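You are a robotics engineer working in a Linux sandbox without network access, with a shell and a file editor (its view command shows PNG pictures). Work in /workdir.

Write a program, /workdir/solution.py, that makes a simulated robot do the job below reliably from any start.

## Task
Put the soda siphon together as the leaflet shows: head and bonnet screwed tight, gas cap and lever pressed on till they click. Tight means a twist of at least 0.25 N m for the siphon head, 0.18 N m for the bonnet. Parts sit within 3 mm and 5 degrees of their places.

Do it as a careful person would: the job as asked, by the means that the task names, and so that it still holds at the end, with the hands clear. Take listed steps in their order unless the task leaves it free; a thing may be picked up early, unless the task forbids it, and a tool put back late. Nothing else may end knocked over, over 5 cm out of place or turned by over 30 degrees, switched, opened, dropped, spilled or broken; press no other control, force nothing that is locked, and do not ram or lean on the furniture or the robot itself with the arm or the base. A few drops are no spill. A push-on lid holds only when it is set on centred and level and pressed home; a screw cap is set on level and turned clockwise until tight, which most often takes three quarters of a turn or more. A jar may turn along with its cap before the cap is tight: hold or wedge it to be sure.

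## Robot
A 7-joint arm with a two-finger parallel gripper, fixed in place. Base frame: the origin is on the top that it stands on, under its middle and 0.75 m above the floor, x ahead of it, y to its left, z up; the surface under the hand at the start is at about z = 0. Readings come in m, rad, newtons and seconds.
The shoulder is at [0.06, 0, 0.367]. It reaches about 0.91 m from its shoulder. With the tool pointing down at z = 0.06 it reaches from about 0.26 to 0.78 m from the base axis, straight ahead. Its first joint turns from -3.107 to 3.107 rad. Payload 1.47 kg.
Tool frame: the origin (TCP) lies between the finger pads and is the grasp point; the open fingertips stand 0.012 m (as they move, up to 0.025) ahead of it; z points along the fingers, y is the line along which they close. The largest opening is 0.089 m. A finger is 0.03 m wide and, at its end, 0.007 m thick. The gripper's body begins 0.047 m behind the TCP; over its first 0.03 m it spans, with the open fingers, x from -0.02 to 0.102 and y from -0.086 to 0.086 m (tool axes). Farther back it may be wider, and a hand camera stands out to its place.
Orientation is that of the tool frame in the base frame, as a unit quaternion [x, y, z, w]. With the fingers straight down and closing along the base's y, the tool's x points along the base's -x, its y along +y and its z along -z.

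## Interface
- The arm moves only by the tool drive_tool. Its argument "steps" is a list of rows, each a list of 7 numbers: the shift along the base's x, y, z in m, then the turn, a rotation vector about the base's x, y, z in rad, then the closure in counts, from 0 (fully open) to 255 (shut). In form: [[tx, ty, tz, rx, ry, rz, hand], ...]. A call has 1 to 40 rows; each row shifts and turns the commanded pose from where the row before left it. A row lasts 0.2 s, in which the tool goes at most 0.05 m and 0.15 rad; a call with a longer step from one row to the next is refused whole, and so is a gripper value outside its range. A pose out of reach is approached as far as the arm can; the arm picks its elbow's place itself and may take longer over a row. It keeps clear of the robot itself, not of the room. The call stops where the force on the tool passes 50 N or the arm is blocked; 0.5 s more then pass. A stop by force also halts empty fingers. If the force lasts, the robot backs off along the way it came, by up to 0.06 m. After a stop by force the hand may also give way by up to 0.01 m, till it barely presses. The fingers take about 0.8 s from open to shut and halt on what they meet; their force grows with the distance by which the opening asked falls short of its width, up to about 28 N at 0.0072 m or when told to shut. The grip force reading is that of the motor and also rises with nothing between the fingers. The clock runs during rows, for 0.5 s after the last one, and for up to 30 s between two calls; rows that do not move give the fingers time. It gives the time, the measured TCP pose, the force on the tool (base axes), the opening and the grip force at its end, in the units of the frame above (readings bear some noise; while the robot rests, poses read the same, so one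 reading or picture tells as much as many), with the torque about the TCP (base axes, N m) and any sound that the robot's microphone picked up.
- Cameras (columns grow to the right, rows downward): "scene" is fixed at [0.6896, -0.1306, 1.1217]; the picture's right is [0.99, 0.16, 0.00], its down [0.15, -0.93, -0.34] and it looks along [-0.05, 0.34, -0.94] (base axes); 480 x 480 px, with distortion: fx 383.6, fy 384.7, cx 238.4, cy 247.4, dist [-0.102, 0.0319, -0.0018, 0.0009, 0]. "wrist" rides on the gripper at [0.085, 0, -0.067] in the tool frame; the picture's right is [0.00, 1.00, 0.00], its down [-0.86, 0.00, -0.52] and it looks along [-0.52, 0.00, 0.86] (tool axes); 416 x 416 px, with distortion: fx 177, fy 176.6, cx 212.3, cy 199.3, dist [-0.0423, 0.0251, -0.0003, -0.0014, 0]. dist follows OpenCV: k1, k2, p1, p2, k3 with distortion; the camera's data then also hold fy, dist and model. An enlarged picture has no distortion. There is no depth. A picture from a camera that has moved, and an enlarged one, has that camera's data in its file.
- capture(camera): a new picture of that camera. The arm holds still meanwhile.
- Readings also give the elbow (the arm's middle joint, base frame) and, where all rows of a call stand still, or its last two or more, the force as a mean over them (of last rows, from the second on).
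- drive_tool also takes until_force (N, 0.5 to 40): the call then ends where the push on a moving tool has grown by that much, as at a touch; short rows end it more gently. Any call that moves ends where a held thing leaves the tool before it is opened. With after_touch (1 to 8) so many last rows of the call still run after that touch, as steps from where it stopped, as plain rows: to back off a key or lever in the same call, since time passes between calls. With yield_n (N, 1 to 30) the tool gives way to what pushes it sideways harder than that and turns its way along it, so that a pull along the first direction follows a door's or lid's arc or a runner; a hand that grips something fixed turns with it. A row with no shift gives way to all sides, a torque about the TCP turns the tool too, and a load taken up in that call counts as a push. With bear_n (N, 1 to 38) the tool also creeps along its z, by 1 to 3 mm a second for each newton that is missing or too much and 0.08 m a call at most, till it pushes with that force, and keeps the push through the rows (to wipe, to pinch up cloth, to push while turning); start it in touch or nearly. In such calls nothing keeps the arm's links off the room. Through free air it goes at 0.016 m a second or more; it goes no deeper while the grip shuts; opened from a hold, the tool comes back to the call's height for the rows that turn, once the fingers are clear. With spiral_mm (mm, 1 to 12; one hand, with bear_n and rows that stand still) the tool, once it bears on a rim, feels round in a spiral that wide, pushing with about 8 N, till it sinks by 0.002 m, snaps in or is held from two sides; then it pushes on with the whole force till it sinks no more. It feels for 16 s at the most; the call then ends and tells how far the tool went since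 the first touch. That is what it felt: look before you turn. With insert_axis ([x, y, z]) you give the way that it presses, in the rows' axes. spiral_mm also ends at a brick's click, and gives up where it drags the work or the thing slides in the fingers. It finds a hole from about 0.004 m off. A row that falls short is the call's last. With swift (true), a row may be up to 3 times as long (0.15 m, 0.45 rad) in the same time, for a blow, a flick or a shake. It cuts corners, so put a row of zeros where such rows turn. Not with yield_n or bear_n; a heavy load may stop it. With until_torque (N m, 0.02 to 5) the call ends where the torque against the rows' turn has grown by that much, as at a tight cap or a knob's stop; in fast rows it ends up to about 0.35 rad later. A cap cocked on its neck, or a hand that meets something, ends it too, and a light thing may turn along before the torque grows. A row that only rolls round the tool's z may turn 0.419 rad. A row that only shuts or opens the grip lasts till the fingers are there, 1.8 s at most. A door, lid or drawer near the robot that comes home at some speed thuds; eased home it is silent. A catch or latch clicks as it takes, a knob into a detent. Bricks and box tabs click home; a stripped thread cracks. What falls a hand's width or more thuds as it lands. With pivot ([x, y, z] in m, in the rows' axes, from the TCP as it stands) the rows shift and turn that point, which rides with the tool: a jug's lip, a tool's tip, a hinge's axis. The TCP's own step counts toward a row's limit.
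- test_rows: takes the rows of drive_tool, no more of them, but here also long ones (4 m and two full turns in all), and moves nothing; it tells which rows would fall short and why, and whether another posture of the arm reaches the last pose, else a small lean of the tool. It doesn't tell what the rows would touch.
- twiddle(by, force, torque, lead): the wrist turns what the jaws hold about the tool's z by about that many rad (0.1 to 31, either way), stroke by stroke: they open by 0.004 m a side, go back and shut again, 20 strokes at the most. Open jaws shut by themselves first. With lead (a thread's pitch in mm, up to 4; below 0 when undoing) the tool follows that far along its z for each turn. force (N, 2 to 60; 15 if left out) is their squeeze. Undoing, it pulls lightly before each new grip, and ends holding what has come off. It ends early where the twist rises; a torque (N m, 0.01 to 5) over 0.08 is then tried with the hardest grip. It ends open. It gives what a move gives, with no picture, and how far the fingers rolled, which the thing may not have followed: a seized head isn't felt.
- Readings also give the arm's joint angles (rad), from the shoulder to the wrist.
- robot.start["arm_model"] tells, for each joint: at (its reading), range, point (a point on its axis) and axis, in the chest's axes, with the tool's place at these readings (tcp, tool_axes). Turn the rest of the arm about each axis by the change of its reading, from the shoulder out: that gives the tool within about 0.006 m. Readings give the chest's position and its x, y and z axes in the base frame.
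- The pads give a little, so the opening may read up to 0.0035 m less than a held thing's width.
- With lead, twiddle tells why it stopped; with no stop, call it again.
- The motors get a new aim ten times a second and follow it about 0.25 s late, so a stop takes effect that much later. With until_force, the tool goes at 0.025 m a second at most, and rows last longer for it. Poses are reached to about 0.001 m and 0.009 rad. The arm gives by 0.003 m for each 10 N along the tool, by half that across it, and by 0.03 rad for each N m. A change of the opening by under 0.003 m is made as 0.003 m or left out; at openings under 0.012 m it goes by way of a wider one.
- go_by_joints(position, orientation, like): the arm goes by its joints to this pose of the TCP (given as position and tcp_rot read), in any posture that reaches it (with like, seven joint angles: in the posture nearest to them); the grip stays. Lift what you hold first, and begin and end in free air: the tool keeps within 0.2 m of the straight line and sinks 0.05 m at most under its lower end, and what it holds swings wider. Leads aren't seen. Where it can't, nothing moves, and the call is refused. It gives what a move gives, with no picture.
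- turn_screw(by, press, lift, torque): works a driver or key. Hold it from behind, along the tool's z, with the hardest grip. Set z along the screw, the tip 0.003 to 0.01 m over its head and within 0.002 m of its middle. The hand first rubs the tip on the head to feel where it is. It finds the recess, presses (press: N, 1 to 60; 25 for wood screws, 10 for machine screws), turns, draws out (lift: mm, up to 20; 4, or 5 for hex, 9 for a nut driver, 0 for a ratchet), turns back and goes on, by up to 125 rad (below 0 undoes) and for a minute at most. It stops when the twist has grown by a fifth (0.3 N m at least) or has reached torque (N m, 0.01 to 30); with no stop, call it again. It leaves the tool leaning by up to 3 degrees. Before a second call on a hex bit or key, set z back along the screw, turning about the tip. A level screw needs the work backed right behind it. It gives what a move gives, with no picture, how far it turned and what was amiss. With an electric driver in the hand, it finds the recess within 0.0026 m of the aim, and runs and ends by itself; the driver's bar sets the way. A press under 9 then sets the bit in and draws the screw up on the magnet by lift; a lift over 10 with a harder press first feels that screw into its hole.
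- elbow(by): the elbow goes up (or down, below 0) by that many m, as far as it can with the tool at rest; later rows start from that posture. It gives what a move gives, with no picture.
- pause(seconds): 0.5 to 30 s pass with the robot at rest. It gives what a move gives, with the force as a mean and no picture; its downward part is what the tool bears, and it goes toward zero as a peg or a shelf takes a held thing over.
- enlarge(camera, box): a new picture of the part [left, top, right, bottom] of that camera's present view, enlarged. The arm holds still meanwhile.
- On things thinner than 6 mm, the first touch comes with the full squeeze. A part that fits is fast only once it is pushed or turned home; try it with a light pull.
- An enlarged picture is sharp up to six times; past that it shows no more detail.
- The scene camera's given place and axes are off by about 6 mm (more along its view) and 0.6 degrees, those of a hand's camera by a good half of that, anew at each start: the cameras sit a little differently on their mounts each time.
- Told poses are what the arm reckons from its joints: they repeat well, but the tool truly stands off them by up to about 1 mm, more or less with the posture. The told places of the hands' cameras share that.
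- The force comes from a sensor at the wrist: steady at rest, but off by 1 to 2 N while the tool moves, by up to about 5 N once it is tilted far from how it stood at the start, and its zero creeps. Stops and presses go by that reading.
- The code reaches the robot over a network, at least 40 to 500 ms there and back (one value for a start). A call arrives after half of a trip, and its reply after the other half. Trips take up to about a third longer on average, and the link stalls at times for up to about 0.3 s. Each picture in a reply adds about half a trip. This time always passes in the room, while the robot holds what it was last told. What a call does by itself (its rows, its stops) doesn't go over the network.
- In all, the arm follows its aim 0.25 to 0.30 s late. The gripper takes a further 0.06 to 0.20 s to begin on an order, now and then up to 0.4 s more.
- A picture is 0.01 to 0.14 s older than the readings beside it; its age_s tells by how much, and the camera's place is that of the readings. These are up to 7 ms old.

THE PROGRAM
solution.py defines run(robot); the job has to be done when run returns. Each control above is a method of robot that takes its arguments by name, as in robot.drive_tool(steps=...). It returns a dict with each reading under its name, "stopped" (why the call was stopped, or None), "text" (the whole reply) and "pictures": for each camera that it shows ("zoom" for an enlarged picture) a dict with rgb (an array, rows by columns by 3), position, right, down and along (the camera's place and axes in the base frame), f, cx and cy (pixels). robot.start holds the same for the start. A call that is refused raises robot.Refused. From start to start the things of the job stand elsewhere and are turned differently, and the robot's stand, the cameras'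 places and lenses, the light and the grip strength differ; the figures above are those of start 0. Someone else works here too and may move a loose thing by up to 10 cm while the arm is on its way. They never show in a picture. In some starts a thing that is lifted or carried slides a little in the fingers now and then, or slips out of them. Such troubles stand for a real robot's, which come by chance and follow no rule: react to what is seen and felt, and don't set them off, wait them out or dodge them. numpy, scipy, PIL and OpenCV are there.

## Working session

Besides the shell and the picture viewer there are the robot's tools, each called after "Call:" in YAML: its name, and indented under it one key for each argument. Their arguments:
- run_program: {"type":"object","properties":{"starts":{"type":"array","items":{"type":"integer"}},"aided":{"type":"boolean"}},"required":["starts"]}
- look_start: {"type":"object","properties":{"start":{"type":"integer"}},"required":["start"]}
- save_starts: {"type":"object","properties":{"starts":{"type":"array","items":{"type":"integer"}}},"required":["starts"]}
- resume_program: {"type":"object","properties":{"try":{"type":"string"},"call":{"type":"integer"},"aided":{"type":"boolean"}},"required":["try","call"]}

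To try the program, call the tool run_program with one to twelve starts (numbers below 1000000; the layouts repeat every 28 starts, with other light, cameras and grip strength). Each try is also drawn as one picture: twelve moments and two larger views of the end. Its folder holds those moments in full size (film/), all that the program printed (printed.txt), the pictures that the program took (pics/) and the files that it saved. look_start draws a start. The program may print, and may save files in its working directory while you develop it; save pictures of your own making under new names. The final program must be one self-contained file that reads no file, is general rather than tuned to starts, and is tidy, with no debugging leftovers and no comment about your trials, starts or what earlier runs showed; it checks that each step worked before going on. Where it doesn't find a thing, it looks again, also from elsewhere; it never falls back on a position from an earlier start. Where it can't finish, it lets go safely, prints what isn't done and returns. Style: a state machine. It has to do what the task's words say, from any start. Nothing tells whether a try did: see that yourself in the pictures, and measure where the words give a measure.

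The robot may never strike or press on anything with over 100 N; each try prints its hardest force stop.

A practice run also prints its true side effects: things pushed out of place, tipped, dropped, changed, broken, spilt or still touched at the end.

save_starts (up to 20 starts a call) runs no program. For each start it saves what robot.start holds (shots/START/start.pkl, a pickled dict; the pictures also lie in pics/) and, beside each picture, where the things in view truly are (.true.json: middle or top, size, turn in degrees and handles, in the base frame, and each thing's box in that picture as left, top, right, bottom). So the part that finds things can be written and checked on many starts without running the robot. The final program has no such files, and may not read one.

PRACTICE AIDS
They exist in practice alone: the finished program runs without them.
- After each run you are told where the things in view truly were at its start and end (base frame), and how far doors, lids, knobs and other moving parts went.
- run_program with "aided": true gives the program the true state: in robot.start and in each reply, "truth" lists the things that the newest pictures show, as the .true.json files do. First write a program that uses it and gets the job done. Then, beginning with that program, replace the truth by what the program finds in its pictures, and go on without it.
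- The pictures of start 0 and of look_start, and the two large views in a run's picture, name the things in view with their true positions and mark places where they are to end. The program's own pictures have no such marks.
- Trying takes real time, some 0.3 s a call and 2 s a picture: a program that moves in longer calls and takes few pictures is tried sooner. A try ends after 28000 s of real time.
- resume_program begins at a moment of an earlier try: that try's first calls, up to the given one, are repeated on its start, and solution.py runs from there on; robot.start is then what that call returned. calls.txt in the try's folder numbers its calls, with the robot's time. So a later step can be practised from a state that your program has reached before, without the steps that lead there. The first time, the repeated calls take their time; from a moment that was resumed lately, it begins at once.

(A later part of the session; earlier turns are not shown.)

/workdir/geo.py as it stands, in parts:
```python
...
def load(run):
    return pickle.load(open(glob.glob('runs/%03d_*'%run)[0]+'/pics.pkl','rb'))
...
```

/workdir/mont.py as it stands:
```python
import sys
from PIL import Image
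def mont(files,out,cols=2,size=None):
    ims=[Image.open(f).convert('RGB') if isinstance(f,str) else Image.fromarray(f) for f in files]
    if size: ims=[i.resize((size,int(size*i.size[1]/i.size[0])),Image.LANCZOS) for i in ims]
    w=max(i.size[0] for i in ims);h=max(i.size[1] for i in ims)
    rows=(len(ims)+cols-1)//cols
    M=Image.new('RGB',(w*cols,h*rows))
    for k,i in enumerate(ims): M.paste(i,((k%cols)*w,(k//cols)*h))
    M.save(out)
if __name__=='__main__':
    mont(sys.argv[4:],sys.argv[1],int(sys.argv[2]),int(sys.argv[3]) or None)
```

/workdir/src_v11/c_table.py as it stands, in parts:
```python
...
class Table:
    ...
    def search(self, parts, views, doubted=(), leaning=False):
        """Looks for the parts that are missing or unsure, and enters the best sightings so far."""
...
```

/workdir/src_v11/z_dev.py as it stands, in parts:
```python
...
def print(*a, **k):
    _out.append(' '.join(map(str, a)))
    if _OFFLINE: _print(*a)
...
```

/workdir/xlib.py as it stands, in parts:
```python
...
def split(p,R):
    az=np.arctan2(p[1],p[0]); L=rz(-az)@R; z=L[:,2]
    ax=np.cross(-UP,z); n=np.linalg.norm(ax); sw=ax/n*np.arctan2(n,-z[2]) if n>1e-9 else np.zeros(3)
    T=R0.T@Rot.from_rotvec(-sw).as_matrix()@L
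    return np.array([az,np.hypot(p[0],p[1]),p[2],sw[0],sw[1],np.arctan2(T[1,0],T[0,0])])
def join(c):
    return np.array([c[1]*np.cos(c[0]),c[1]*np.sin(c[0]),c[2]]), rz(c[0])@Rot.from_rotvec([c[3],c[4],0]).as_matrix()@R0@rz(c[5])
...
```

View /workdir/v/a111.png

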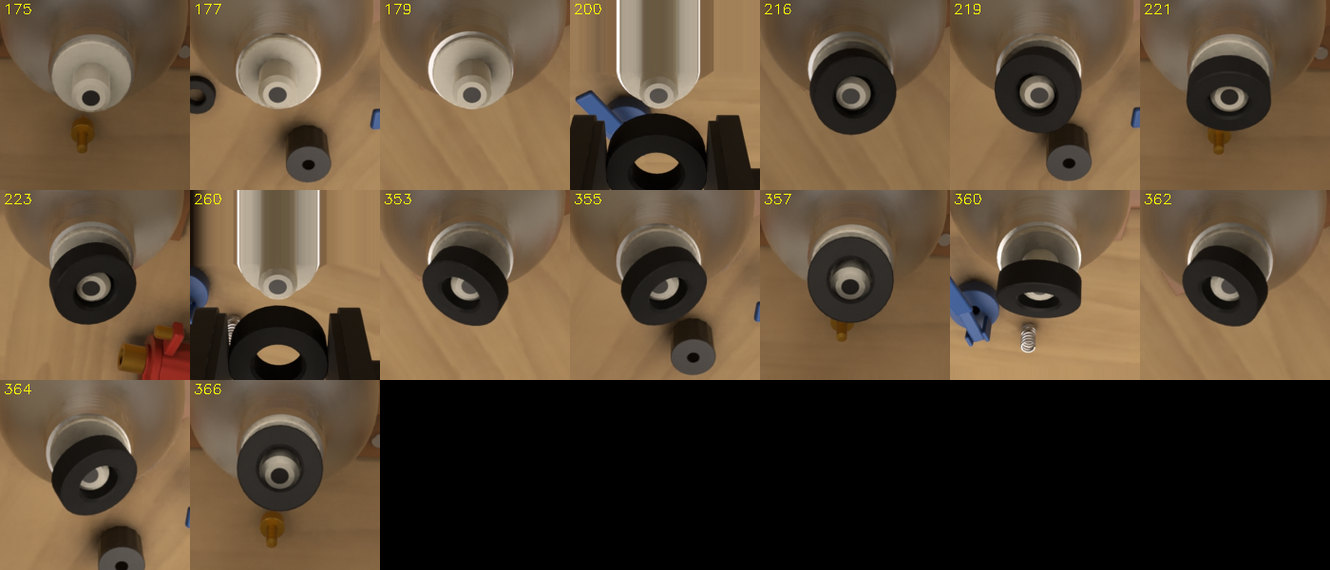

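View /workdir/v/a113.png

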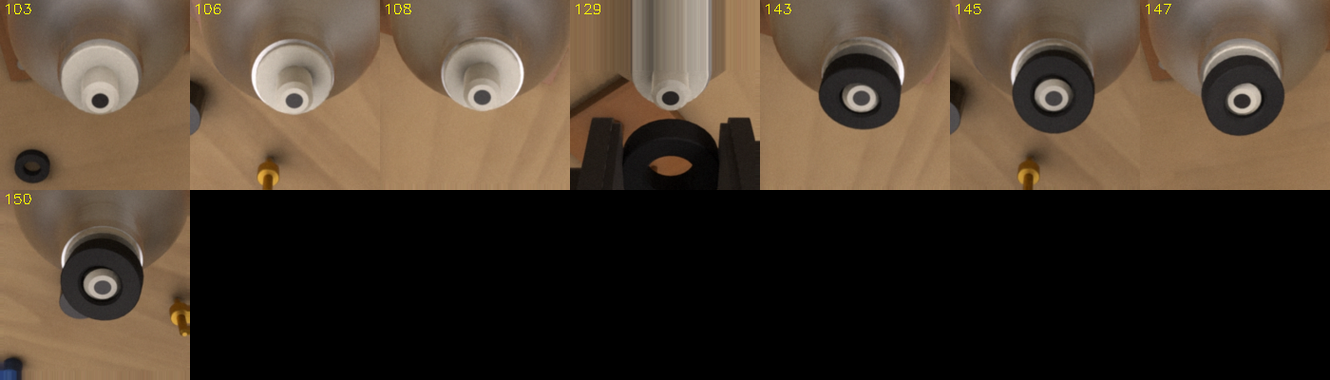

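```bash
cd /workdir && cat > t60.py <<'E'
import glob,re,sys
for f in sorted(glob.glob('runs/0[34]*/dev.txt')):
    L=open(f).read().split('\n'); out=[]; st=None
    for i,l in enumerate(L):
        if l.startswith('['):
            st=l.split('] ')[1]
            if st=='place neck seal': out.append('|')
        elif st=='pick neck seal' and 'grip' in l and 'pre' not in l: out.append('g'+'/'.join(l.split()[1:3]))
        elif st=='place neck seal':
            if 'touch' in l and 'part z' in l: out.append(re.search(r'part z ([\d.-]+)',l)[1]+('' if 'True' in l else 'n'))
            elif 'held' in l: out.append('o'+re.search(r'open ([\d.]+)',l)[1]+' e'+re.search(r'after: err (\[.*?\])',l)[1].replace(' ','_').replace('__','_') if 'after: err' in l else 'o')
        elif st=='tamp neck seal' and 'touch' in l: out.append('T'+re.search(r'tool \[.*? ([\d.]+) *\]',l)[1])
        elif st=='check neck seal' and 'check' in l: m=re.search(r'lean [\d.]+/(\d+)',l); out.append('C'+(m[1] if m else '?'))
        if l.startswith('neck seal'): out.append('!'+l[11:40])
    if out: print(f[5:-8].replace('start',''),' '.join(out)[:260])
E
python3 t60.py | tail -90
```

```text
030_20 g23.9/1.4 | o 173.8 T206.9 C?
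030_21 g24.0/2.0 | o 173.7 T206.6 C?
030_22 g24.3/2.3 | o 173.1 T207.5 C?
030_23 g24.0/2.1 | o 173.4 T207. C?
030_24 g24.4/1.4 | o 183.4 182.7 182.5 182.6 172.0n T206.6 C?
030_25 g24.2/0.8 | o 172.9n T207.4 C?
030_26 !PLAN: there is no way to take !PLAN: there is no way to take !PLAN: there is no way to take !PLAN: there is no way to take !PLAN: there is no way to take !PLAN: there is no way to take !PLAN: there is no way to take !PLAN: there is no way to take !LOCATE: it 
030_27 g24.8/2.0 | o 173.2 T207.2 C?
031_29 g24.5/1.2 | o24.0 e[_76.4_148.5_214._] 172.0n T201.6 C0 !CHECK: it is not home; off by !LOCATE: it is not where it wa g24.5/1.5 | o24.5 e[-0.__0.1_-0._] 173.9 T206.8 C0
031_30 g24.6/1.7 | o24.6 e[_0.1_1.6_-0.2] 184.0 173.3n T207.6 C0
031_31 g24.3/1.6 | o24.3 e[_0.4_0.8_-0.5] 184.3 183.7 183.9 184.4 184.6 183.9 185.2 186.3 184.9 185.4 186.5 186.2 185.7 185.4 185.0 184.8 !PLACE: it does not go on g24.3/2.2 | o24.3 e[_0.3_0.7_-0.1] 184.6 185.6 185.2 185.1 184.8 184.6 186.2 186.1 184.7 185.6 185.8 18
031_32 g24.3/2.1 | o24.3 e[0.5_0.9_0.1] 174.0 T207. C0
031_33 g23.9/1.2 | o23.9 e[0._0.4_0.6] 174.1 T206.9 C0
031_42 g22.0/15.1 | o !PLACE: a move was cut short ( g24.0/0.8 | o24.0 e[-0.__0.3_0.5] 173.6 T207.2 C0
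031_43 g24.4/2.1 | o24.4 e[_0.4_-0.3_0.1] 173.5 T206.7 C0
031_44 g24.4/2.2 | o24.4 e[_0.6_1.3_-1.1] 183.6 184.5 183.4 172.6 T207.4 C0
031_45 g24.4/2.0 | o24.4 e[-0.5_0.5_0._] 173.6 T207.2 C0
031_54 g24.4/1.2 g26.0/0.0 | o24.1 e[_0.3_-1.2_-0.7] 173.2 T206.6 C0
033_33 g23.9/0.7 | o23.9 e[0.3_0.4_0.4] 174.4 T207.1 C0
033_42 g24.0/1.8 | o24.0 e[_0.3_-0.4_-0.6] 173.4 T207.2 C0
033_45 g24.8/2.5 | o24.8 e[-0.3_-0.4_-0.2] 177.0 T206.9 C0
033_47 g24.0/3.5 | o24.0 e[_0.4_0.9_-0.4] 183.8 183.7 183.8 183.8 184.5 184.3 183.2 172.8n T207. C0
033_48 g24.1/1.4 | o24.1 e[_0.4_0.6_-0.2] 173.8 T207.4 C0
033_49 g24.5/1.8 | o24.5 e[_0.8_-0.4_-0.1] 172.9 T206.9 C0
033_50 !PICK: it has been moved !LOCATE: it is not where it wa g24.0/1.0 | o24.0 e[_0.6_-0.9_0.3] 173.2 T207.4 C0
033_51 g23.9/1.1 | o23.9 e[_0.8_-0.6_0.8] 173.8 T207.1 C0
033_52 g24.5/1.9 | o24.5 e[_0.1_-1.1_-0.2] 184.6 173.6n T207.2 C0 !CHECK: it is not in its place !LOCATE: it is not where it wa !LOCATE: it is not where it wa !LOCATE: it is not where it wa !SURVEY: it is not to be seen !LOCATE: it is not where it wa !LOCATE: it is n
034_43 g24.4/2.3 | o24.4 e[-0.9_-0.6_-0.3] 184.2 173.4n T206.9 C0
034_52 g24.5/2.1 | o24.5 e[0.4_0.1_0.2] 172.8 T207. C0
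034_53 g20.8/17.9 | o !PLACE: a move was cut short ( g24.1/1.2 | o24.1 e[_1.4_0.2_-1.2] 172.3n T207.4 C0
034_55 g24.5/1.4 | o24.5 e[_0.1_0.5_-0.1] 183.3 178.2 T206.8 C0
034_56 g24.8/1.2 | o24.8 e[_0.5_0.8_-0.4] 171.5n T207.3 C0
034_57 g24.5/2.2 | o24.5 e[-0._-0.6_0.4] 174.1 T207.4 C0
034_58 !PICK: it has been moved !LOCATE: it is not where it wa g23.7/3.4 | o !PLACE: a move was cut short ( g24.4/1.9 | o24.4 e[-0.6_-0.3_-0.8] 173.0 T206.8 C0
034_59 g22.6/13.1 | o !PLACE: a move was cut short ( g24.6/1.9 | o24.6 e[_0.6_-0.5_-0._] 173.5n T207.1 C0
034_60 g24.0/0.1 | o24.0 e[-102.6_-95.6_213.2] 171.4n T201.9 C0 !CHECK: it is not home; off by !LOCATE: it is not where it wa g24.5/0.6 | o24.5 e[-0.7_0.3_-0.9] 173.4 T207. C0
034_61 g24.1/1.4 | o24.1 e[-0.1_0._-0.5] 173.5 T207.7 C0
036_72 g24.0/3.6 | o24.0 e[_0.1_0.2_-0.5] 173.4 T206.8 C0
036_73 g24.5/1.8 | o24.5 e[-0._-0.6_-0.7] 173.2 T207.1 C0
036_74 g24.5/2.3 g24.1/0.7 | o24.1 e[_0.1_-1._-0.9] 172.1n T207.1 C0
036_75 g24.4/1.7 | o24.4 e[_0.6_-0._-0.4] 183.7 173.4n T207.5 C0
036_76 g24.8/1.0 | o24.8 e[-0.4_-0.3_0.3] 173.7 T207. C0
036_77 g24.5/1.8 | o24.5 e[0._1.1_0.3] 184.1 172.7n T207.3 C0
036_78 g24.8/1.6 | o24.8 e[_0.2_-0.3_-0.3] 172.8n T207.3 C0
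036_79 g24.3/1.0 | o24.3 e[_0.4_-0.3_0.8] 172.6n T207.2 C0
036_80 g24.5/2.3 | o24.5 e[-0.1_0.3_-0.8] 182.8 181.1 183.3 183.2 181.8 181.9 172.0n T207. C0
036_81 g23.2/3.7 | o22.8 e[0.6_0.2_0.6] 173.6 T207.3 C0
037_65 g24.5/1.6 g24.0/1.7 | o24.0 e[-0.2_0.2_0.4] 173.6n T206.4 C0
037_79 g24.3/1.5 | o24.3 e[_0.1_-0.2_-0._] 174.1 T207.3 C0
037_80 g22.3/16.6 | o !PLACE: a move was cut short ( g23.2/12.4 | o !PLACE: a move was cut short ( g23.9/1.9 | o23.9 e[-0.4_1.2_-1.3] 183.6 176.6 T207. C0
037_82 g24.8/2.3 g24.8/1.9 | o24.8 e[_0.2_-0.3_-1._] 173.2 T207.1 C0
037_83 g27.6/1.1 | o24.3 e[_0.2_0.2_-0.9] 173.0 T207.1 C0
037_84 g23.9/0.9 | o23.9 e[-0.4_0.3_-0._] 173.7 T206.8 C0
037_85 g24.3/2.6 | o24.3 e[0.1_0._0.8] 174.5 T206.6 C0
037_86 g24.4/0.0 | o24.8 e[-0.8_-1.1_-0.6] 173.0 T206.8 C0
037_87 g24.8/1.4 | o24.8 e[-0.2_0.4_-0.2] 184.4 173.7n T207.2 C0
037_88 g20.7/18.7 | o !PLACE: a move was cut short ( g22.8/15.1 | o !PLACE: a move was cut short ( g23.9/1.3 | o24.4 e[_0.1_0.8_-0.6] 173.6 T207.1 C0
038_89 g24.2/0.5 | o24.2 e[_0.6_-0.5_0.5] 171.8n T207.6 C0
038_90 g24.4/2.0 | o24.4 e[_1.1_-0.7_1._] 173.9 T207.9 C0
038_91 g24.4/1.7 | o24.4 e[-0.6_-0.4_-0.5] 183.8 173.5n T207.1 C0
038_92 g24.3/2.2 | o24.3 e[-0.6_-0.4_0.3] 184.9 173.7n T206.5 C0
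038_93 g24.4/2.7 !SET_DOWN: a move was cut shor g24.4/1.4 g23.9/0.4 | o23.9 e[_0.4_-0.1_0.7] 171.7n T206.8 C0
038_94 g24.4/1.3 | o24.4 e[_0.5_-0.__1.2] 174.4 T207.2 C0
038_95 g24.1/1.2 g24.1/1.7 | o24.1 e[1.1_0.2_1._] 173.5 T207.1 C0
038_96 g24.6/1.3 | o24.6 e[-0.1_-0.5_-1.1] 183.8 179.2 182.0 179.6 178.9 178.6 176.2 T207.1 C0
039_100 g24.8/2.3 | o24.8 e[-0.__0.5_-1.2] 184.5 177.6 T204.7 C0
039_53 g24.4/1.2 | o23.8 e[_81.1_-395.__213.9] 172.3n T201.4 C0 !CHECK: it is not home; off by !LOCATE: it is not where it wa g24.4/1.8 g24.4/0.3 | o24.4 e[_0.1_-0.4_-0.4] 172.3n T207.1 C0
039_59 g25.0/1.2 | o !PLACE: a move was cut short ( g24.6/1.8 | o24.6 e[_0.8_0.1_-0.9] 173.0 T207.3 C0
039_80 g23.9/2.3 | o23.9 e[_1.2_0._-0.6] 172.9 T207.1 C0
039_88 g26.0/0.0 | o23.9 e[_0.6_-0.1_-0.6] 173.8 T206.8 C0
039_97 g23.9/1.5 | o23.9 e[_0.3_0._-0.8] 172.8n T206.9 C0
039_98 g24.5/1.5 | o24.5 e[-0.8_0.1_-0.4] 173.3n T206.8 C0
039_99 g24.8/1.4 | o24.8 e[-0.2_-0.4_0.7] 173.7 T207.2 C0
043_100 g24.4/3.2 | o24.4 e[_0.4_-1.5_-1._] 184.1 183.8 183.6 183.2 183.9 181.1 184.5 182.8 181.6 174.5 T204.5 C0
043_101 g24.3/1.9 | o24.3 e[-0.4_0.3_0.8] 174.4 T207. C0
043_102 g24.3/2.2 g23.9/1.1 | o23.9 e[_0.2_-0.4_0.6] 174.1 T207. C0
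043_103 g24.3/2.0 | o24.3 e[-0.9_0.3_-1._] 172.5 T207.2 C0
043_104 g24.0/1.6 | o24.0 e[-0.__0.2_-2._] 172.8n T207.4 C0
043_105 g24.4/1.8 | o24.4 e[-0.3_0.2_-0.1] 183.7 173.4n T207.1 C0
043_53 g24.8/1.4 | o24.8 e[_0.7_-0.6_-1._] 172.6 T207.2 C0
043_59 g24.6/2.1 | o24.6 e[_0.5_-0.5_-0.7] 184.1 183.6 183.4 183.5 183.6 183.3 183.1 178.4 T214.7 C13 !CHECK: it is not home; off by g25.7/3.2 g24.2/1.7 | o24.2 e[_0.__0.4_-0.6] 176.8 T207.1 C0
043_79 g25.0/1.1 | o25.0 e[_1._-0.1_0.7] 173.9 T207.3 C0
043_80 g24.5/1.4 | o24.5 e[-0.__0.5_-0.7] 178.2 T207. C0
```

```bash
cd /workdir && cat x1.py; grep -n "NUDGES" -B1 -A3 src_v9/f_job.py | head -50; sed -n 15,30p runs/043_start59/dev.txt; python3 - <<'E'
import json
d=json.load(open('/workdir/start0/pics/000_scene.true.json')) if False else None
import glob
f=glob.glob('/workdir/shots/0/pics/*scene.true.json')[0]
for t in json.load(open(f))['things'] if isinstance(json.load(open(f)),dict) else json.load(open(f)):
    if 'seal' in t['name'] or 'riser' in t['name']: print(t)
E
```

```text
PACE, FORCE = %s, %s
import numpy as np
def run(robot):
    pos=np.array(robot.start['position']); home=np.array([.4622,.2466,.2300]); out=[]
    def rows(d,pace,**o):
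        nonlocal pos
        n=int(np.linalg.norm(d)/pace)+1
        r=robot.drive_tool(steps=[[*map(float,d/n),0,0,0,226]]*n,**o); pos=np.array(r['position']); return r
    for dx,dy in [(0,0),(.7,0),(1.3,0),(0,1.3),(0,-1.3),(-1.3,0),(2,0),(2.6,0),(0,0),(-2.6,0),(1.8,1.8),(0,0)]:
        goal=home+[dx/1000,dy/1000,0]
        rows((goal-pos)*[0,0,1],.005)
        for _ in range(3): rows(.8*(goal-pos),.005)
        rows(np.array([0,0,.2133-pos[2]]),PACE,until_force=FORCE); z=pos[2]*1000-34.3
        rows(np.array([0,0,home[2]-pos[2]]),.005)
        t=[t for t in robot.capture(camera='wrist')['truth'] if t['name']=='gas cap']
        out.append(f'({dx},{dy}) z{z:.1f} t{t[0]["tilt"] if t else None}')
    print(PACE,FORCE,'; '.join(out))
56-)
57:NUDGES = [np.zeros(3)] + [level(side * 2 * np.pi / sides) * radius * MM
58-                          for radius, sides in ((1.3, 6), (2.6, 9)) for side in range(sides)]
59-TILES = [(left, 70, left + 160, 230) for left in (0, 128, 256)]
60-ANYWHERE = [(np.array([(-0.4, -1), (1.2, -1), (1.2, 1), (-0.4, 1)]), UNKNOWN_HEIGHT)]
--
340-        gripped = placed(self.held, UP * step.part.grip * MM)
341:        for nudge in NUDGES:
342-            over, down = (at_height(shift(nudge) @ goal, height * MM) @ inverse(self.held)
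343-                          for height in (step.rim + 4, step.deepest))
344-            arm.glide(over, 0.005, until_force=step.force + 2)
[69 t=137] place riser tube
    held sups [0.67, 0.44, 0.44, 0.46] open 12.1 moved [0.2 0.4 0.3] before: err [-0.2  0.1 -0.3] lean 0.2/0 after: err [-0.   0.5 -0. ] lean 0.3/0
    touch True part z 21.0 tool [450.1 295.2 200.3] F [0.2 0.1 0.7]
[79 t=168] let_go riser tube
[82 t=172] check riser tube
    check riser tube sup 0.87 moved [0.1 0.1 0.5] yaw 0.1 err [0.  0.6 0.5] lean 0.1/0
[88 t=182] locate neck seal
    located sup 0.83  err [ 0.5 -0.1  0. ] lean 0.0/0
[94 t=193] plan neck seal
    tilt 0>0 width 26.0 final True goal [450.  295.6 174. ]
[94 t=193] pick neck seal
    pre-grasp sup 0.85 moved [ 0.3 -0.2 -0. ] err [ 0.8 -0.3 -0. ] lean 0.0/0
    grip 24.6 2.1 F [0.2 0.2 0.3]
[102 t=214] place neck seal
    held sups [0.52, 0.65, 0.4, 0.4] open 24.6 moved [ 0.3 -0.1 -0.6] before: err [ 0.2 -0.5 -0.1] lean 0.4/0 after: err [ 0.5 -0.5 -0.7] lean 0.4/0
    touch True part z 184.1 tool [449.7 295.9 212.2] F [ 0.  -0.1  0.1]
{'name': 'riser tube', 'centre': [0.315, 0.29, 0.101], 'size': [0.026, 0.026, 0.166], 'yaw': -7.0, 'tilt': 0, 'foot_top_z': [0.018, 0.184], 'box': [127, 197, 137, 206]}
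{'name': 'neck seal', 'centre': [0.579, 0.115, 0.004], 'size': [0.026, 0.026, 0.008], 'yaw': 138.0, 'tilt': 0, 'foot_top_z': [0.0, 0.008], 'box': [213, 286, 222, 295]}
```

```bash
cd /workdir && cat > x3.py <<'E'
import numpy as np
from scipy.spatial.transform import Rotation
class H:
    def __init__(s,robot):
        s.r=robot; s.s=robot.start; s.w=88.8; s.R=Rotation.from_quat(s.s['tcp_rot']).as_matrix(); s.home=np.array([450.1,295.5,0]); s.news=''
    @property
    def p(s): return np.array(s.s['position'])*1000
    def rows(s,d,pace=5,rot=(0,0,0),**o):
        d=np.array(d,float); n=int(max(np.linalg.norm(d)/pace,np.linalg.norm(rot)/.14))+1
        s.s=s.r.drive_tool(steps=[[*map(float,d/n/1000),*[float(a/n) for a in rot],float(255*(1-s.w/88.8))]]*n,**o)
        if s.s.get('heard'): s.news+=str(s.s['heard'])
        if 'left' in str(s.s['stopped']): s.news+='LEFT'
        return s.s['stopped']
    def z(s,z,pace=5,**o): return s.rows([0,0,z-s.p[2]],pace,**o)
    def xy(s,dx,dy,tol=.35):
        g=s.home+s.R[:,0]*dx+s.R[:,1]*dy
        for _ in range(5):
            m=(g-s.p)*[1,1,0]
            if np.linalg.norm(m)<tol: break
            s.rows(m*(.7 if np.linalg.norm(m)<5 else 1),20)
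    def off(s): return np.round(((s.p-s.home)*[1,1,0])@s.R[:,:2],1)
    def jaws(s,w): s.w=w; s.rows([0,0,0])
    def still(s): s.s=s.r.drive_tool(steps=[[0]*6+[float(255*(1-s.w/88.8))]]*2)
    def grip(s,w):
        s.jaws(w)
        for _ in range(4):
            b=s.s['opening']; s.still()
            if abs(b-s.s['opening'])<.0003: break
    def look(s):
        t=[t for t in s.r.capture(camera='wrist')['truth'] if t['name']=='neck seal']
        s.t=t[0] if t else None
        return (round(t[0]['centre'][2]*1000),t[0]['tilt']) if t else (0,0)
    def tamp(s,f,w=17):
        s.z(222); s.jaws(w); s.xy(0,0,.75); s.still(); s.z(201,2,until_force=f); z=s.p[2]; s.z(222); return round(z,1)
    def fetch(s,w,z=201.5):
        s.jaws(37); s.xy(0,0,.6); s.z(z,5,until_force=5); s.still(); s.grip(w); s.z(219,5)
E
cat > x3a.py <<'E'
def run(robot):
    h=H(robot); h.xy(0,0); h.z(230,30); h.xy(0,0)
    for mode in ('push','drop'):
      for dx,dy in [(0,0),(0,.7),(0,-.7),(0,1.4),(0,-1.4),(1.4,0),(-1.4,0),(0,2),(0,-2),(2,0),(-2,0),(1.4,1.4)]:
        h.news=''; h.fetch(23.8); o=h.s['opening']*1000; a=h.look(); size=h.t and h.t['size']; h.xy(dx,dy); h.still(); at=h.off()
        if mode=='push': h.z(199.5,2,until_force=2.5)
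        else: h.z(213.5,2,until_force=2.5)
        z=h.p[2]-27.5; b=h.look(); h.jaws(37); h.still(); c=h.look(); log=f'{mode} {at} o{o:.1f} held{a} z{z:.1f} {b} free{c}'
        for f in (5,10,20):
            if c[0]>179: t=h.tamp(f); c=h.look(); log+=f' T{f}:{t}{c}'
        print(log,h.news)
        if c[0]>179 or c[0]==0: print('stuck',h.t); return
    print(size)
E
cat x3.py x3a.py > solution.py
```

```text
(no output)
```

Call:
resume_program:
  try: "043_start59"
  call: 210
  aided: true

```text
start 59: the program ran to its end; ended at 611 s after 188 calls; force stops 0; side effects: none; picture: runs/045_start59/film.png
truly, at the start (base frame, m): riser tube middle [0.256, 0.459, 0.101], turned -6.0 degrees; neck seal middle [0.499, 0.179, 0.004], turned 87.0 degrees; valve spring middle [0.456, 0.197, 0.011], turned 117.0 degrees; valve pin middle [0.335, 0.212, 0.021], turned -61.0 degrees; siphon head middle [0.643, 0.377, 0.02], turned 133.0 degrees; bonnet middle [0.589, 0.176, 0.014], turned 131.0 degrees; gas cap middle [0.57, 0.231, 0.008], turned 82.0 degrees; soda lever middle [0.735, 0.252, 0.02], turned 65.0 degrees; siphon bottle middle [0.45, 0.295, 0.088], turned 0.0 degrees
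truly, at the end (base frame, m): riser tube middle [0.449, 0.295, 0.104], turned 11.0 degrees; neck seal middle [0.449, 0.295, 0.185], turned -154.0 degrees; valve spring middle [0.456, 0.197, 0.011], turned 117.0 degrees; valve pin middle [0.335, 0.212, 0.021], turned -61.0 degrees; siphon head middle [0.643, 0.377, 0.02], turned 133.0 degrees; bonnet middle [0.589, 0.176, 0.014], turned 131.0 degrees; gas cap middle [0.57, 0.231, 0.008], turned 82.0 degrees; soda lever middle [0.735, 0.252, 0.02], turned 65.0 degrees; siphon bottle middle [0.45, 0.295, 0.088], turned 0.0 degrees; peg board middle [0.309, 0.439, 0.084], turned -6.0 degrees
push [-0.5 -0.2] o25.4 held(195, 0) z174.2 (178, 0) free(178, 0) 
push [0.2 0.4] o25.4 held(196, 0) z173.8 (178, 0) free(178, 0) 
push [-0.3 -0.8] o25.0 held(196, 0) z184.8 (190, 4) free(186, 23) T5:218.8(185, 20) T10:207.4(178, 0) 
push [0.3 1.6] o25.7 held(196, 0) z184.5 (189, 4) free(178, 0) 
push [-0.2 -0.9] o25.4 held(196, 0) z184.5 (189, 1) free(178, 0) 
push [ 1.6 -0. ] o25.4 held(194, 0) z181.4 (185, 20) free(185, 20) T5:215.8(185, 17) T10:207.1(178, 0) 
push [-1.  0.] o25.4 held(194, 0) z177.5 (182, 10) free(178, 0) 
push [-0.8  2.7] o25.4 held(194, 0) z185.4 (190, 6) free(186, 26) T5:214.0(186, 21) T10:212.5(185, 19) T20:212.0(185, 16) 
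stuck {'name': 'neck seal', 'centre': [0.449, 0.295, 0.185], 'size': [0.026, 0.026, 0.008], 'yaw': -154.0, 'tilt': 16, 'foot_top_z': [0.176, 0.193]}
```

```bash
cd /workdir && tail -3 runs/045_start59/calls.txt; cat > x3b.py <<'E'
def run(robot):
    h=H(robot); h.w=17; h.z(225); h.jaws(37); print('begin',h.look(),h.t)
    def square(w,z=203):
        h.jaws(37); h.xy(0,0,.75); h.z(z,5,until_force=5); zz=h.p[2]; h.grip(w); o=h.s['opening']*1000; f=h.s['grip_force']; a=h.look(); h.jaws(37); h.still(); return f' S{w}:z{zz:.0f} o{o:.1f}/{f} {a}>{h.look()}'
    def quarter(a):
        h.z(225); h.rows([0,0,0],rot=(0,0,a)); h.R=Rotation.from_quat(h.s['tcp_rot']).as_matrix()
    q=np.pi/2*(1 if h.s['joint angles'][6]>0 else -1)
    def fix(log,c):
        nonlocal q
        for k in range(4):
            if c[0]<=179: break
            if k: quarter(q); q=-q
            log+=square(23); c=h.look()
        print(log,h.news); return c
    c=fix('stuck',h.look())
    for dx,dy in [(0,2.5),(2,0),(-2,0),(0,-2.5),(1.6,1.6),(-1.6,1.6),(1.3,0),(0,-1.3),(2.5,0),(-1.6,-1.6),(0,2),(-1.3,0)]:
        if c[0]>179 or c[0]==0: print('stuck',h.t); return
        h.news=''; h.z(225); h.fetch(23.8); o=h.s['opening']*1000; h.xy(dx,dy); h.still(); at=h.off()
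        h.z(199.5,2,until_force=2.5)
        z=h.p[2]-27.5; b=h.look(); h.jaws(37); h.still(); c=h.look()
        c=fix(f'{at} o{o:.1f} z{z:.1f} {b} free{c}',c)
E
cat x3.py x3b.py > solution.py
```

```text
396 608.5 s drive_tool
397 610.0 s drive_tool
398 610.2 s capture
```

Call:
resume_program:
  try: "045_start59"
  call: 398
  aided: true

```text
start 59: the program ran to its end; ended at 669 s after 47 calls; force stops 0; side effects: none; picture: runs/046_start59/film.png
truly, at the start (base frame, m): riser tube middle [0.256, 0.459, 0.101], turned -6.0 degrees; neck seal middle [0.499, 0.179, 0.004], turned 87.0 degrees; valve spring middle [0.456, 0.197, 0.011], turned 117.0 degrees; valve pin middle [0.335, 0.212, 0.021], turned -61.0 degrees; siphon head middle [0.643, 0.377, 0.02], turned 133.0 degrees; bonnet middle [0.589, 0.176, 0.014], turned 131.0 degrees; gas cap middle [0.57, 0.231, 0.008], turned 82.0 degrees; soda lever middle [0.735, 0.252, 0.02], turned 65.0 degrees; siphon bottle middle [0.45, 0.295, 0.088], turned 0.0 degrees
truly, at the end (base frame, m): riser tube middle [0.45, 0.295, 0.104], turned 12.0 degrees; neck seal middle [0.449, 0.295, 0.185], turned -154.0 degrees; valve spring middle [0.456, 0.197, 0.011], turned 117.0 degrees; valve pin middle [0.335, 0.212, 0.021], turned -61.0 degrees; siphon head middle [0.643, 0.377, 0.02], turned 133.0 degrees; bonnet middle [0.589, 0.176, 0.014], turned 131.0 degrees; gas cap middle [0.57, 0.231, 0.008], turned 82.0 degrees; soda lever middle [0.735, 0.252, 0.02], turned 65.0 degrees; siphon bottle middle [0.45, 0.295, 0.088], turned 0.0 degrees; peg board middle [0.309, 0.439, 0.084], turned -6.0 degrees
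begin (185, 16) {'name': 'neck seal', 'centre': [0.449, 0.295, 0.185], 'size': [0.026, 0.026, 0.008], 'yaw': -154.0, 'tilt': 16, 'foot_top_z': [0.176, 0.193]}
stuck S23:z203 o25.4/4.5 (185, 16)>(185, 16) S23:z203 o24.2/2.9 (185, 16)>(185, 16) S23:z203 o25.4/5.1 (185, 16)>(185, 16) S23:z203 o24.2/3.0 (185, 16)>(185, 16) 
stuck {'name': 'neck seal', 'centre': [0.449, 0.295, 0.185], 'size': [0.026, 0.026, 0.008], 'yaw': -154.0, 'tilt': 16, 'foot_top_z': [0.176, 0.193]}
```

```bash
cd /workdir && cat > x3c.py <<'E'
def run(robot):
    h=H(robot); h.w=17; h.z(225); h.jaws(37); print('begin',h.look())
    def zoom(): robot.enlarge(camera='wrist',box=[172,190,252,270])
    h.xy(0,0,.75); h.z(205,5,until_force=5); zoom()
    for w in (21,18,15):
        h.grip(w); print(w,h.s['opening'],h.s['grip_force'],h.look(),h.t['size']); zoom()
    h.jaws(37); print('open',h.look()); zoom()
    h.grip(18); h.rows([0,0,0],rot=(0,0,.5)); print('twist',h.look(),h.s['ft_torque']); h.rows([0,0,0],rot=(0,0,-.5)); print('back',h.look())
    h.jaws(37); print('open',h.look())
    h.grip(18); h.z(h.p[2]+15,2); print('lift',h.look(),h.s['contact_force'],h.s['opening'],h.news, [t['centre'] for t in robot.capture(camera='wrist')['truth'] if 'riser' in t['name']]); zoom()
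E
cat x3.py x3c.py > solution.py
```

```text
(no output)
```

Call:
resume_program:
  try: "045_start59"
  call: 398
  aided: true

```text
start 59: the program ran to its end; ended at 646 s after 35 calls; force stops 0; side effects: sif seal is still touched; picture: runs/047_start59/film.png
truly, at the start (base frame, m): riser tube middle [0.256, 0.459, 0.101], turned -6.0 degrees; neck seal middle [0.499, 0.179, 0.004], turned 87.0 degrees; valve spring middle [0.456, 0.197, 0.011], turned 117.0 degrees; valve pin middle [0.335, 0.212, 0.021], turned -61.0 degrees; siphon head middle [0.643, 0.377, 0.02], turned 133.0 degrees; bonnet middle [0.589, 0.176, 0.014], turned 131.0 degrees; gas cap middle [0.57, 0.231, 0.008], turned 82.0 degrees; soda lever middle [0.735, 0.252, 0.02], turned 65.0 degrees; siphon bottle middle [0.45, 0.295, 0.088], turned 0.0 degrees
truly, at the end (base frame, m): riser tube middle [0.45, 0.296, 0.104], turned 16.0 degrees; neck seal middle [0.449, 0.295, 0.2], turned -154.0 degrees; valve spring middle [0.456, 0.197, 0.011], turned 117.0 degrees; valve pin middle [0.335, 0.212, 0.021], turned -61.0 degrees; siphon head middle [0.643, 0.377, 0.02], turned 133.0 degrees; bonnet middle [0.589, 0.176, 0.014], turned 131.0 degrees; gas cap middle [0.57, 0.231, 0.008], turned 82.0 degrees; soda lever middle [0.735, 0.252, 0.02], turned 65.0 degrees; siphon bottle middle [0.45, 0.295, 0.088], turned 0.0 degrees; peg board middle [0.309, 0.439, 0.084], turned -6.0 degrees
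begin (185, 16)
21 0.0254 12.0 (185, 16) [0.026, 0.026, 0.008]
18 0.0254 20.5 (185, 16) [0.026, 0.026, 0.008]
15 0.0254 25.0 (185, 16) [0.026, 0.026, 0.008]
open (185, 16)
twist (185, 16) [-0.05, -0.01, 0.02]
back (185, 16)
open (185, 16)
lift (200, 16) [-0.4, 0.3, 0.1] 0.0254  [[0.45, 0.296, 0.104]]
```

```bash
cd /workdir && ls runs/047_start59/pics | grep zoom.png | tail; python3 mont.py m.png 3 400 $(ls runs/047_start59/pics/*zoom.png | tail -6)
```

```text
450_zoom.png
454_zoom.png
458_zoom.png
462_zoom.png
465_zoom.png
480_zoom.png
```

View /workdir/m.png

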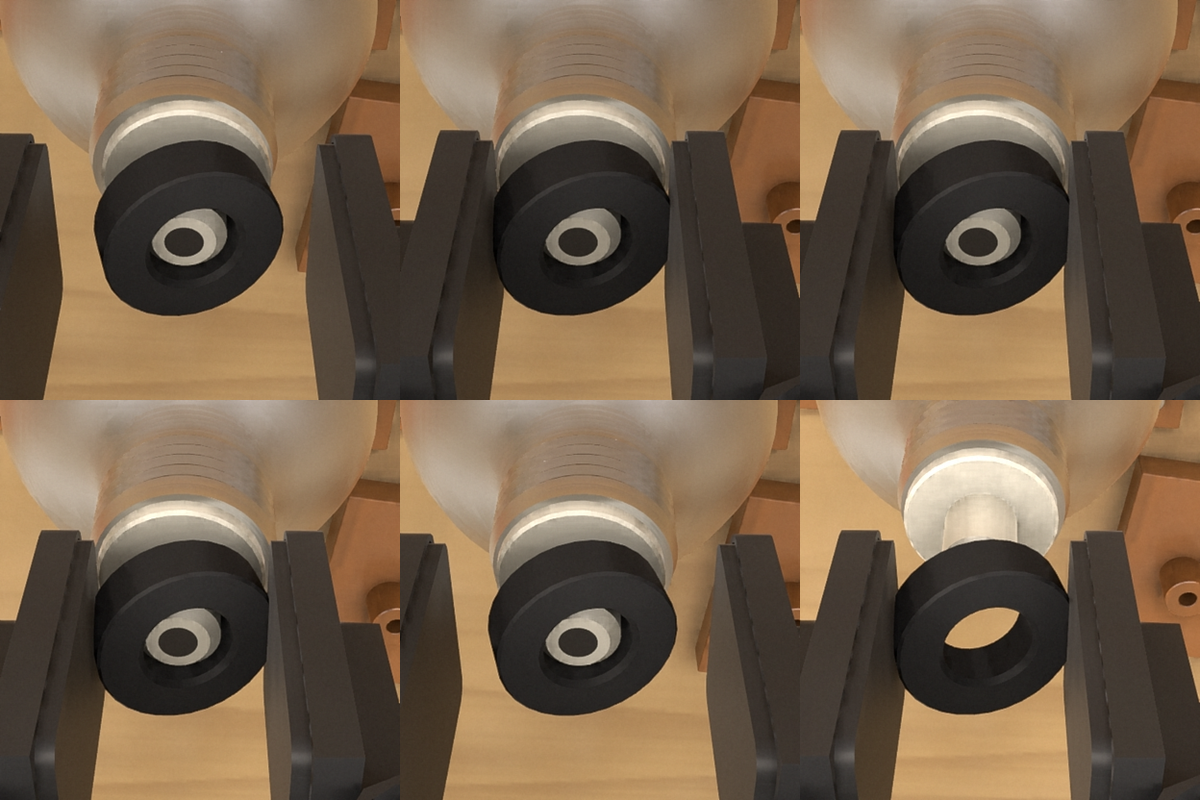

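```bash
cd /workdir && cat > x3d.py <<'E'
def run(robot):
    h=H(robot); h.xy(0,0); h.z(230,30); h.xy(0,0)
    for dx,dy in [(0,0),(0,.7),(0,-.7),(0,1.4),(0,-1.4),(1.4,0),(-1.4,0),(0,2),(0,-2),(2,0),(-2,0),(1.4,1.4),(2.8,0),(0,2.8)]:
        h.news=''; h.fetch(18); o=h.s['opening']*1000; g=h.s['grip_force']; a=h.look(); h.xy(dx,dy); h.still(); at=h.off(); log=f'{at} o{o:.1f}/{g} held{a}'
        if (dx,dy)==(0,0): robot.enlarge(camera='wrist',box=[172,190,252,270])
        for f in (2.5,5,8):
            h.z(199.5,2,until_force=f); z=h.p[2]-27.5; log+=f' F{f}:z{z:.1f}{h.look()}'
            if z<176: break
        if z>176:
            h.z(219); h.xy(0,0); h.z(199.5,2,until_force=4); z=h.p[2]-27.5; log+=f' back:z{z:.1f}{h.look()}'
        h.jaws(37); h.still(); c=h.look(); log+=f' free{c}'
        for f in (10,):
            if c[0]>179: t=h.tamp(f); c=h.look(); log+=f' T{f}:{t}{c}'
        print(log,h.news)
        if c[0]>179 or c[0]==0: print('stuck',h.t); return
E
cat x3.py x3d.py > solution.py
```

```text
(no output)
```

Call:
resume_program:
  try: "043_start59"
  call: 210
  aided: true

```text
start 59: the program ran to its end; ended at 775 s after 335 calls; force stops 0; side effects: none; picture: runs/048_start59/film.png
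truly, at the start (base frame, m): riser tube middle [0.256, 0.459, 0.101], turned -6.0 degrees; neck seal middle [0.499, 0.179, 0.004], turned 87.0 degrees; valve spring middle [0.456, 0.197, 0.011], turned 117.0 degrees; valve pin middle [0.335, 0.212, 0.021], turned -61.0 degrees; siphon head middle [0.643, 0.377, 0.02], turned 133.0 degrees; bonnet middle [0.589, 0.176, 0.014], turned 131.0 degrees; gas cap middle [0.57, 0.231, 0.008], turned 82.0 degrees; soda lever middle [0.735, 0.252, 0.02], turned 65.0 degrees; siphon bottle middle [0.45, 0.295, 0.088], turned 0.0 degrees
truly, at the end (base frame, m): riser tube middle [0.449, 0.294, 0.104], turned 12.0 degrees; neck seal middle [0.449, 0.294, 0.178], turned -154.0 degrees; valve spring middle [0.456, 0.197, 0.011], turned 117.0 degrees; valve pin middle [0.335, 0.212, 0.021], turned -61.0 degrees; siphon head middle [0.643, 0.377, 0.02], turned 133.0 degrees; bonnet middle [0.589, 0.176, 0.014], turned 131.0 degrees; gas cap middle [0.57, 0.231, 0.008], turned 82.0 degrees; soda lever middle [0.735, 0.252, 0.02], turned 65.0 degrees; siphon bottle middle [0.45, 0.295, 0.088], turned 0.0 degrees; peg board middle [0.309, 0.439, 0.084], turned -6.0 degrees
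[0.2 0. ] o25.4/20.5 held(196, 0) F2.5:z173.6(178, 0) free(178, 0) 
[-0.7  1. ] o25.0/20.0 held(197, 0) F2.5:z184.1(189, 0) F5:z184.2(189, 0) F8:z173.6(178, 0) free(178, 0) 
[ 0.3 -0.9] o25.0/20.4 held(196, 0) F2.5:z184.7(190, 0) F5:z184.8(190, 0) F8:z184.8(189, 1) back:z173.4(178, 1) free(178, 0) 
[0.5 0.9] o25.0/20.4 held(195, 0) F2.5:z174.1(178, 0) free(178, 0) 
[ 0.2 -1.1] o25.0/20.6 held(195, 0) F2.5:z185.4(189, 0) F5:z185.9(190, 0) F8:z185.5(189, 1) back:z174.1(178, 1) free(178, 0) 
[ 1.1 -0.2] o24.6/20.4 held(196, 0) F2.5:z173.6(178, 0) free(178, 0) 
[-1.2 -0.3] o24.6/20.0 held(194, 0) F2.5:z185.3(189, 0) F5:z185.2(189, 2) F8:z185.2(189, 2) back:z174.8(178, 2) free(178, 0) 
[0.4 2.6] o24.2/17.4 held(196, 0) F2.5:z185.8(190, 0) F5:z185.1(189, 0) F8:z185.2(189, 0) back:z173.8(178, 0) free(178, 0) 
[ 0.1 -1.7] o24.2/20.1 held(196, 0) F2.5:z185.8(190, 0) F5:z185.9(190, 0) F8:z185.3(189, 0) back:z173.6(178, 0) free(178, 0) 
[2.1 0.1] o24.2/18.2 held(195, 0) F2.5:z185.5(190, 0) F5:z185.3(189, 0) F8:z185.2(189, 0) back:z174.0(178, 0) free(178, 0) 
[-2.6  0.5] o24.2/17.6 held(196, 0) F2.5:z187.0(191, 0) F5:z187.0(191, 0) F8:z186.8(191, 0) back:z184.6(189, 0) free(178, 0) 
[1.  0.7] o24.2/17.3 held(195, 0) F2.5:z185.2(189, 0) F5:z173.9(178, 0) free(178, 0) 
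[3.1 0.4] o24.2/18.2 held(196, 0) F2.5:z187.2(191, 0) F5:z187.2(191, 0) F8:z187.2(191, 0) back:z184.7(189, 0) free(178, 0) 
[0.1 3.2] o24.2/17.6 held(195, 0) F2.5:z186.9(191, 0) F5:z185.9(190, 1) F8:z174.4(178, 0) free(178, 0)
```

```bash
cd /workdir
python3 - <<'E'
import json,glob,numpy as np
fs=sorted(glob.glob('/workdir/runs/044_start106/pics/*_zoom.json'),key=lambda f:int(f.split('/')[-1].split('_')[0]))
for f in fs:
    n=int(f.split('/')[-1].split('_')[0]); d=json.load(open(f))
    if 190<n<300: print(n,np.round(d['position'],3),round(d['f']))
E
sed -n 235,275p runs/044_start106/calls.txt | tr '\n' ';'; ls runs/044_start106/film
```

```text
230 [ 0.378 -0.212  0.34 ] 1077
232 [ 0.406 -0.36   0.339] 1077
234 [ 0.264 -0.31   0.339] 1077
236 [ 0.053 -0.241  0.279] 614
238 [ 0.154 -0.354  0.279] 614
241 [ 0.2   -0.211  0.279] 614
244 [ 0.114 -0.286  0.2  ] 475
257 [ 0.473 -0.225  0.077] 350
267 [ 0.503 -0.267  0.283] 604
269 [ 0.545 -0.41   0.283] 604
271 [ 0.399 -0.376  0.283] 604
273 [ 0.56  -0.354  0.172] 430
287 [ 0.334 -0.209  0.489] 452
288 [ 0.334 -0.209  0.489] 452
289 [ 0.334 -0.209  0.489] 451
291 [ 0.436 -0.279  0.489] 452
293 [ 0.436 -0.279  0.489] 452
294 [ 0.436 -0.279  0.489] 451
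296 [ 0.367 -0.38   0.489] 452
297 [ 0.367 -0.38   0.489] 452
298 [ 0.367 -0.38   0.489] 451
235 360.5 s go_by_joints;236 360.6 s enlarge;237 363.9 s go_by_joints;238 363.9 s enlarge;239 369.9 s go_by_joints;240 370.1 s enlarge;241 371.6 s drive_tool;242 375.0 s drive_tool;243 376.1 s drive_tool;244 377.3 s drive_tool;245 378.3 s drive_tool;246 379.6 s drive_tool;247 381.7 s go_by_joints;248 383.3 s go_by_joints;249 384.3 s drive_tool;250 385.2 s drive_tool;251 386.4 s drive_tool;252 388.0 s go_by_joints;253 388.2 s enlarge;254 388.3 s enlarge;255 388.4 s enlarge;256 391.1 s go_by_joints;257 391.2 s enlarge;258 391.3 s enlarge;259 391.4 s enlarge;260 394.2 s go_by_joints;261 394.3 s enlarge;262 394.4 s enlarge;263 394.6 s enlarge;264 397.3 s go_by_joints;265 397.4 s enlarge;266 397.5 s enlarge;267 397.7 s enlarge;268 416.6 s go_by_joints;269 417.9 s go_by_joints;270 418.0 s enlarge;271 421.4 s go_by_joints;272 421.5 s enlarge;273 424.9 s go_by_joints;274 425.0 s enlarge;275 428.0 s go_by_joints;00_0s.png
01_53s.png
02_135s.png
03_213s.png
04_335s.png
05_535s.png
06_913s.png
07_1127s.png
08_1441s.png
09_1802s.png
10_2252s.png
11_2693s.png
```

View /workdir/runs/044_start106/film.png

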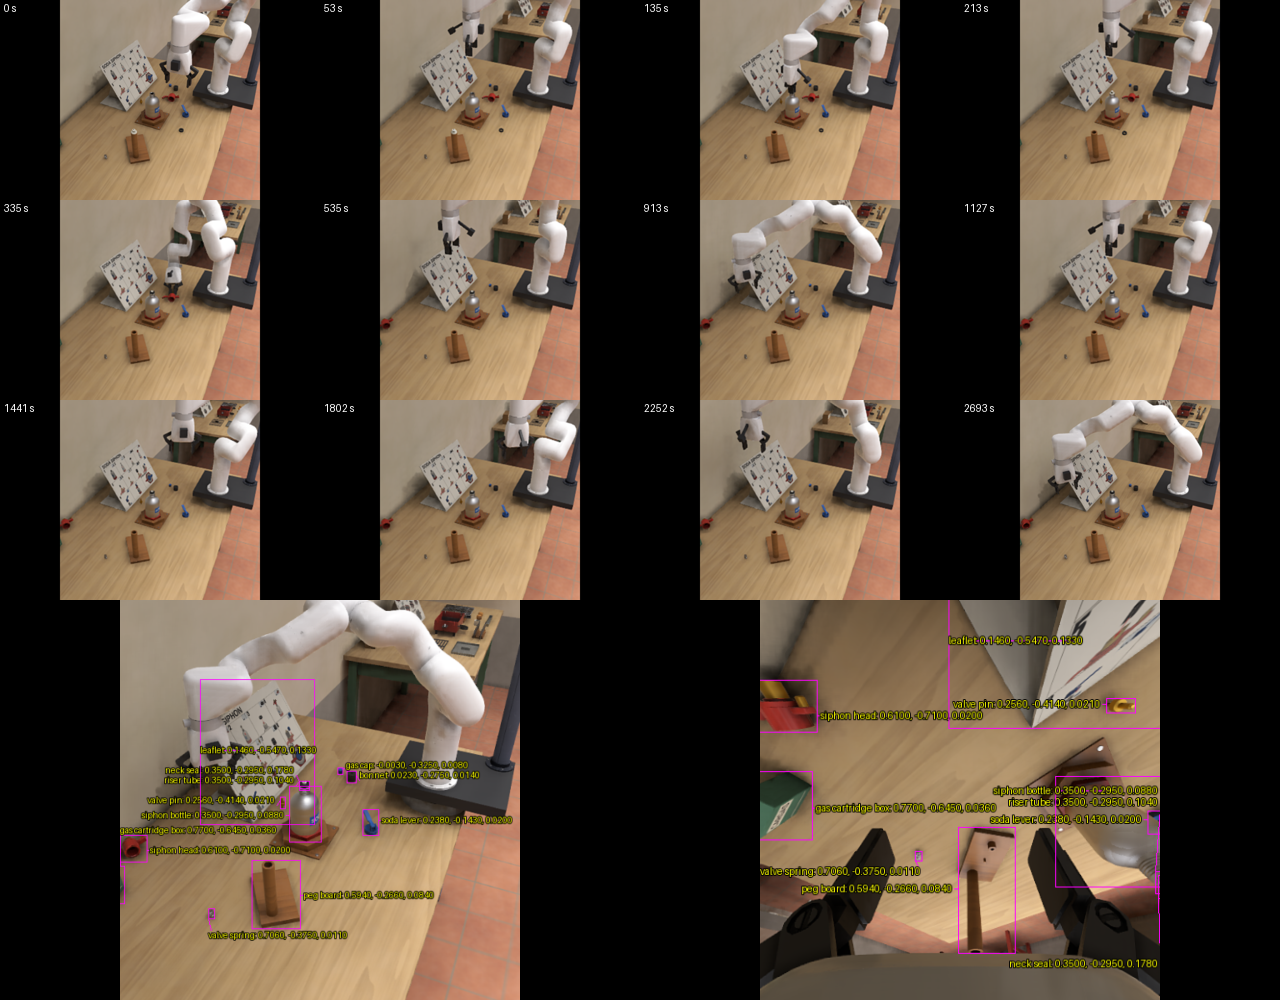

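```bash
cd /workdir && grep -c "refused" runs/0[34]*/dev.txt | grep -v ":0"; cat > t61.py <<'E'
import glob,pickle,numpy as np
np.set_printoptions(precision=2,suppress=True,linewidth=170)
from scipy.spatial.transform import Rotation
for f in sorted(glob.glob('runs/0[34]*/log.pkl')):
    if 'refused' not in open(f[:-7]+'dev.txt').read(): continue
    st,log=pickle.load(open(f,'rb')); last=st; k=0
    for i,(n,a,r) in enumerate(log):
        if isinstance(r,tuple):
            k+=1
            if k<4: print(f[5:-8],i,r[1][:40],'from',np.array(last['position']),np.array(last['joint angles']),'\n     to',np.array(a['position']),np.array(a['like']),'z',Rotation.from_quat(a['orientation']).as_matrix()[:,2])
        elif 'joint angles' in r: last=r
E
python3 t61.py | head -60
```

```text
runs/031_start30/dev.txt:1
runs/038_start95/dev.txt:1
runs/039_start99/dev.txt:1
031_start30 142 it found no way there; nothing moved from [0.32 0.27 0.11] [ 0.75  0.13 -0.02  2.7  -0.92  0.15 -0.77] 
     to [0.45 0.2  0.18] [ 0.38  0.07 -0.06  2.78 -0.51 -0.3  -0.37] z [ 0.45  0.3  -0.84]
038_start95 68 it found no way there; nothing moved from [0.68 0.33 0.38] [ 0.55  0.74  0.03  0.89 -0.23  1.35 -2.2 ] 
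     to [0.62 0.26 0.4 ] [ 0.42  0.34  0.02  1.46 -0.01  1.18  0.05] z [ 0.16  0.07 -0.99]
039_start99 2 it found no way there; nothing moved from [ 0.39 -0.09  0.44] [-1.09 -0.79  0.59  2.28  0.42  1.36  2.61] 
     to [ 0.34 -0.15  0.45] [-0.53 -0.7   0.    2.35  0.05  1.31  2.9 ] z [ 0.19 -0.06 -0.98]
```

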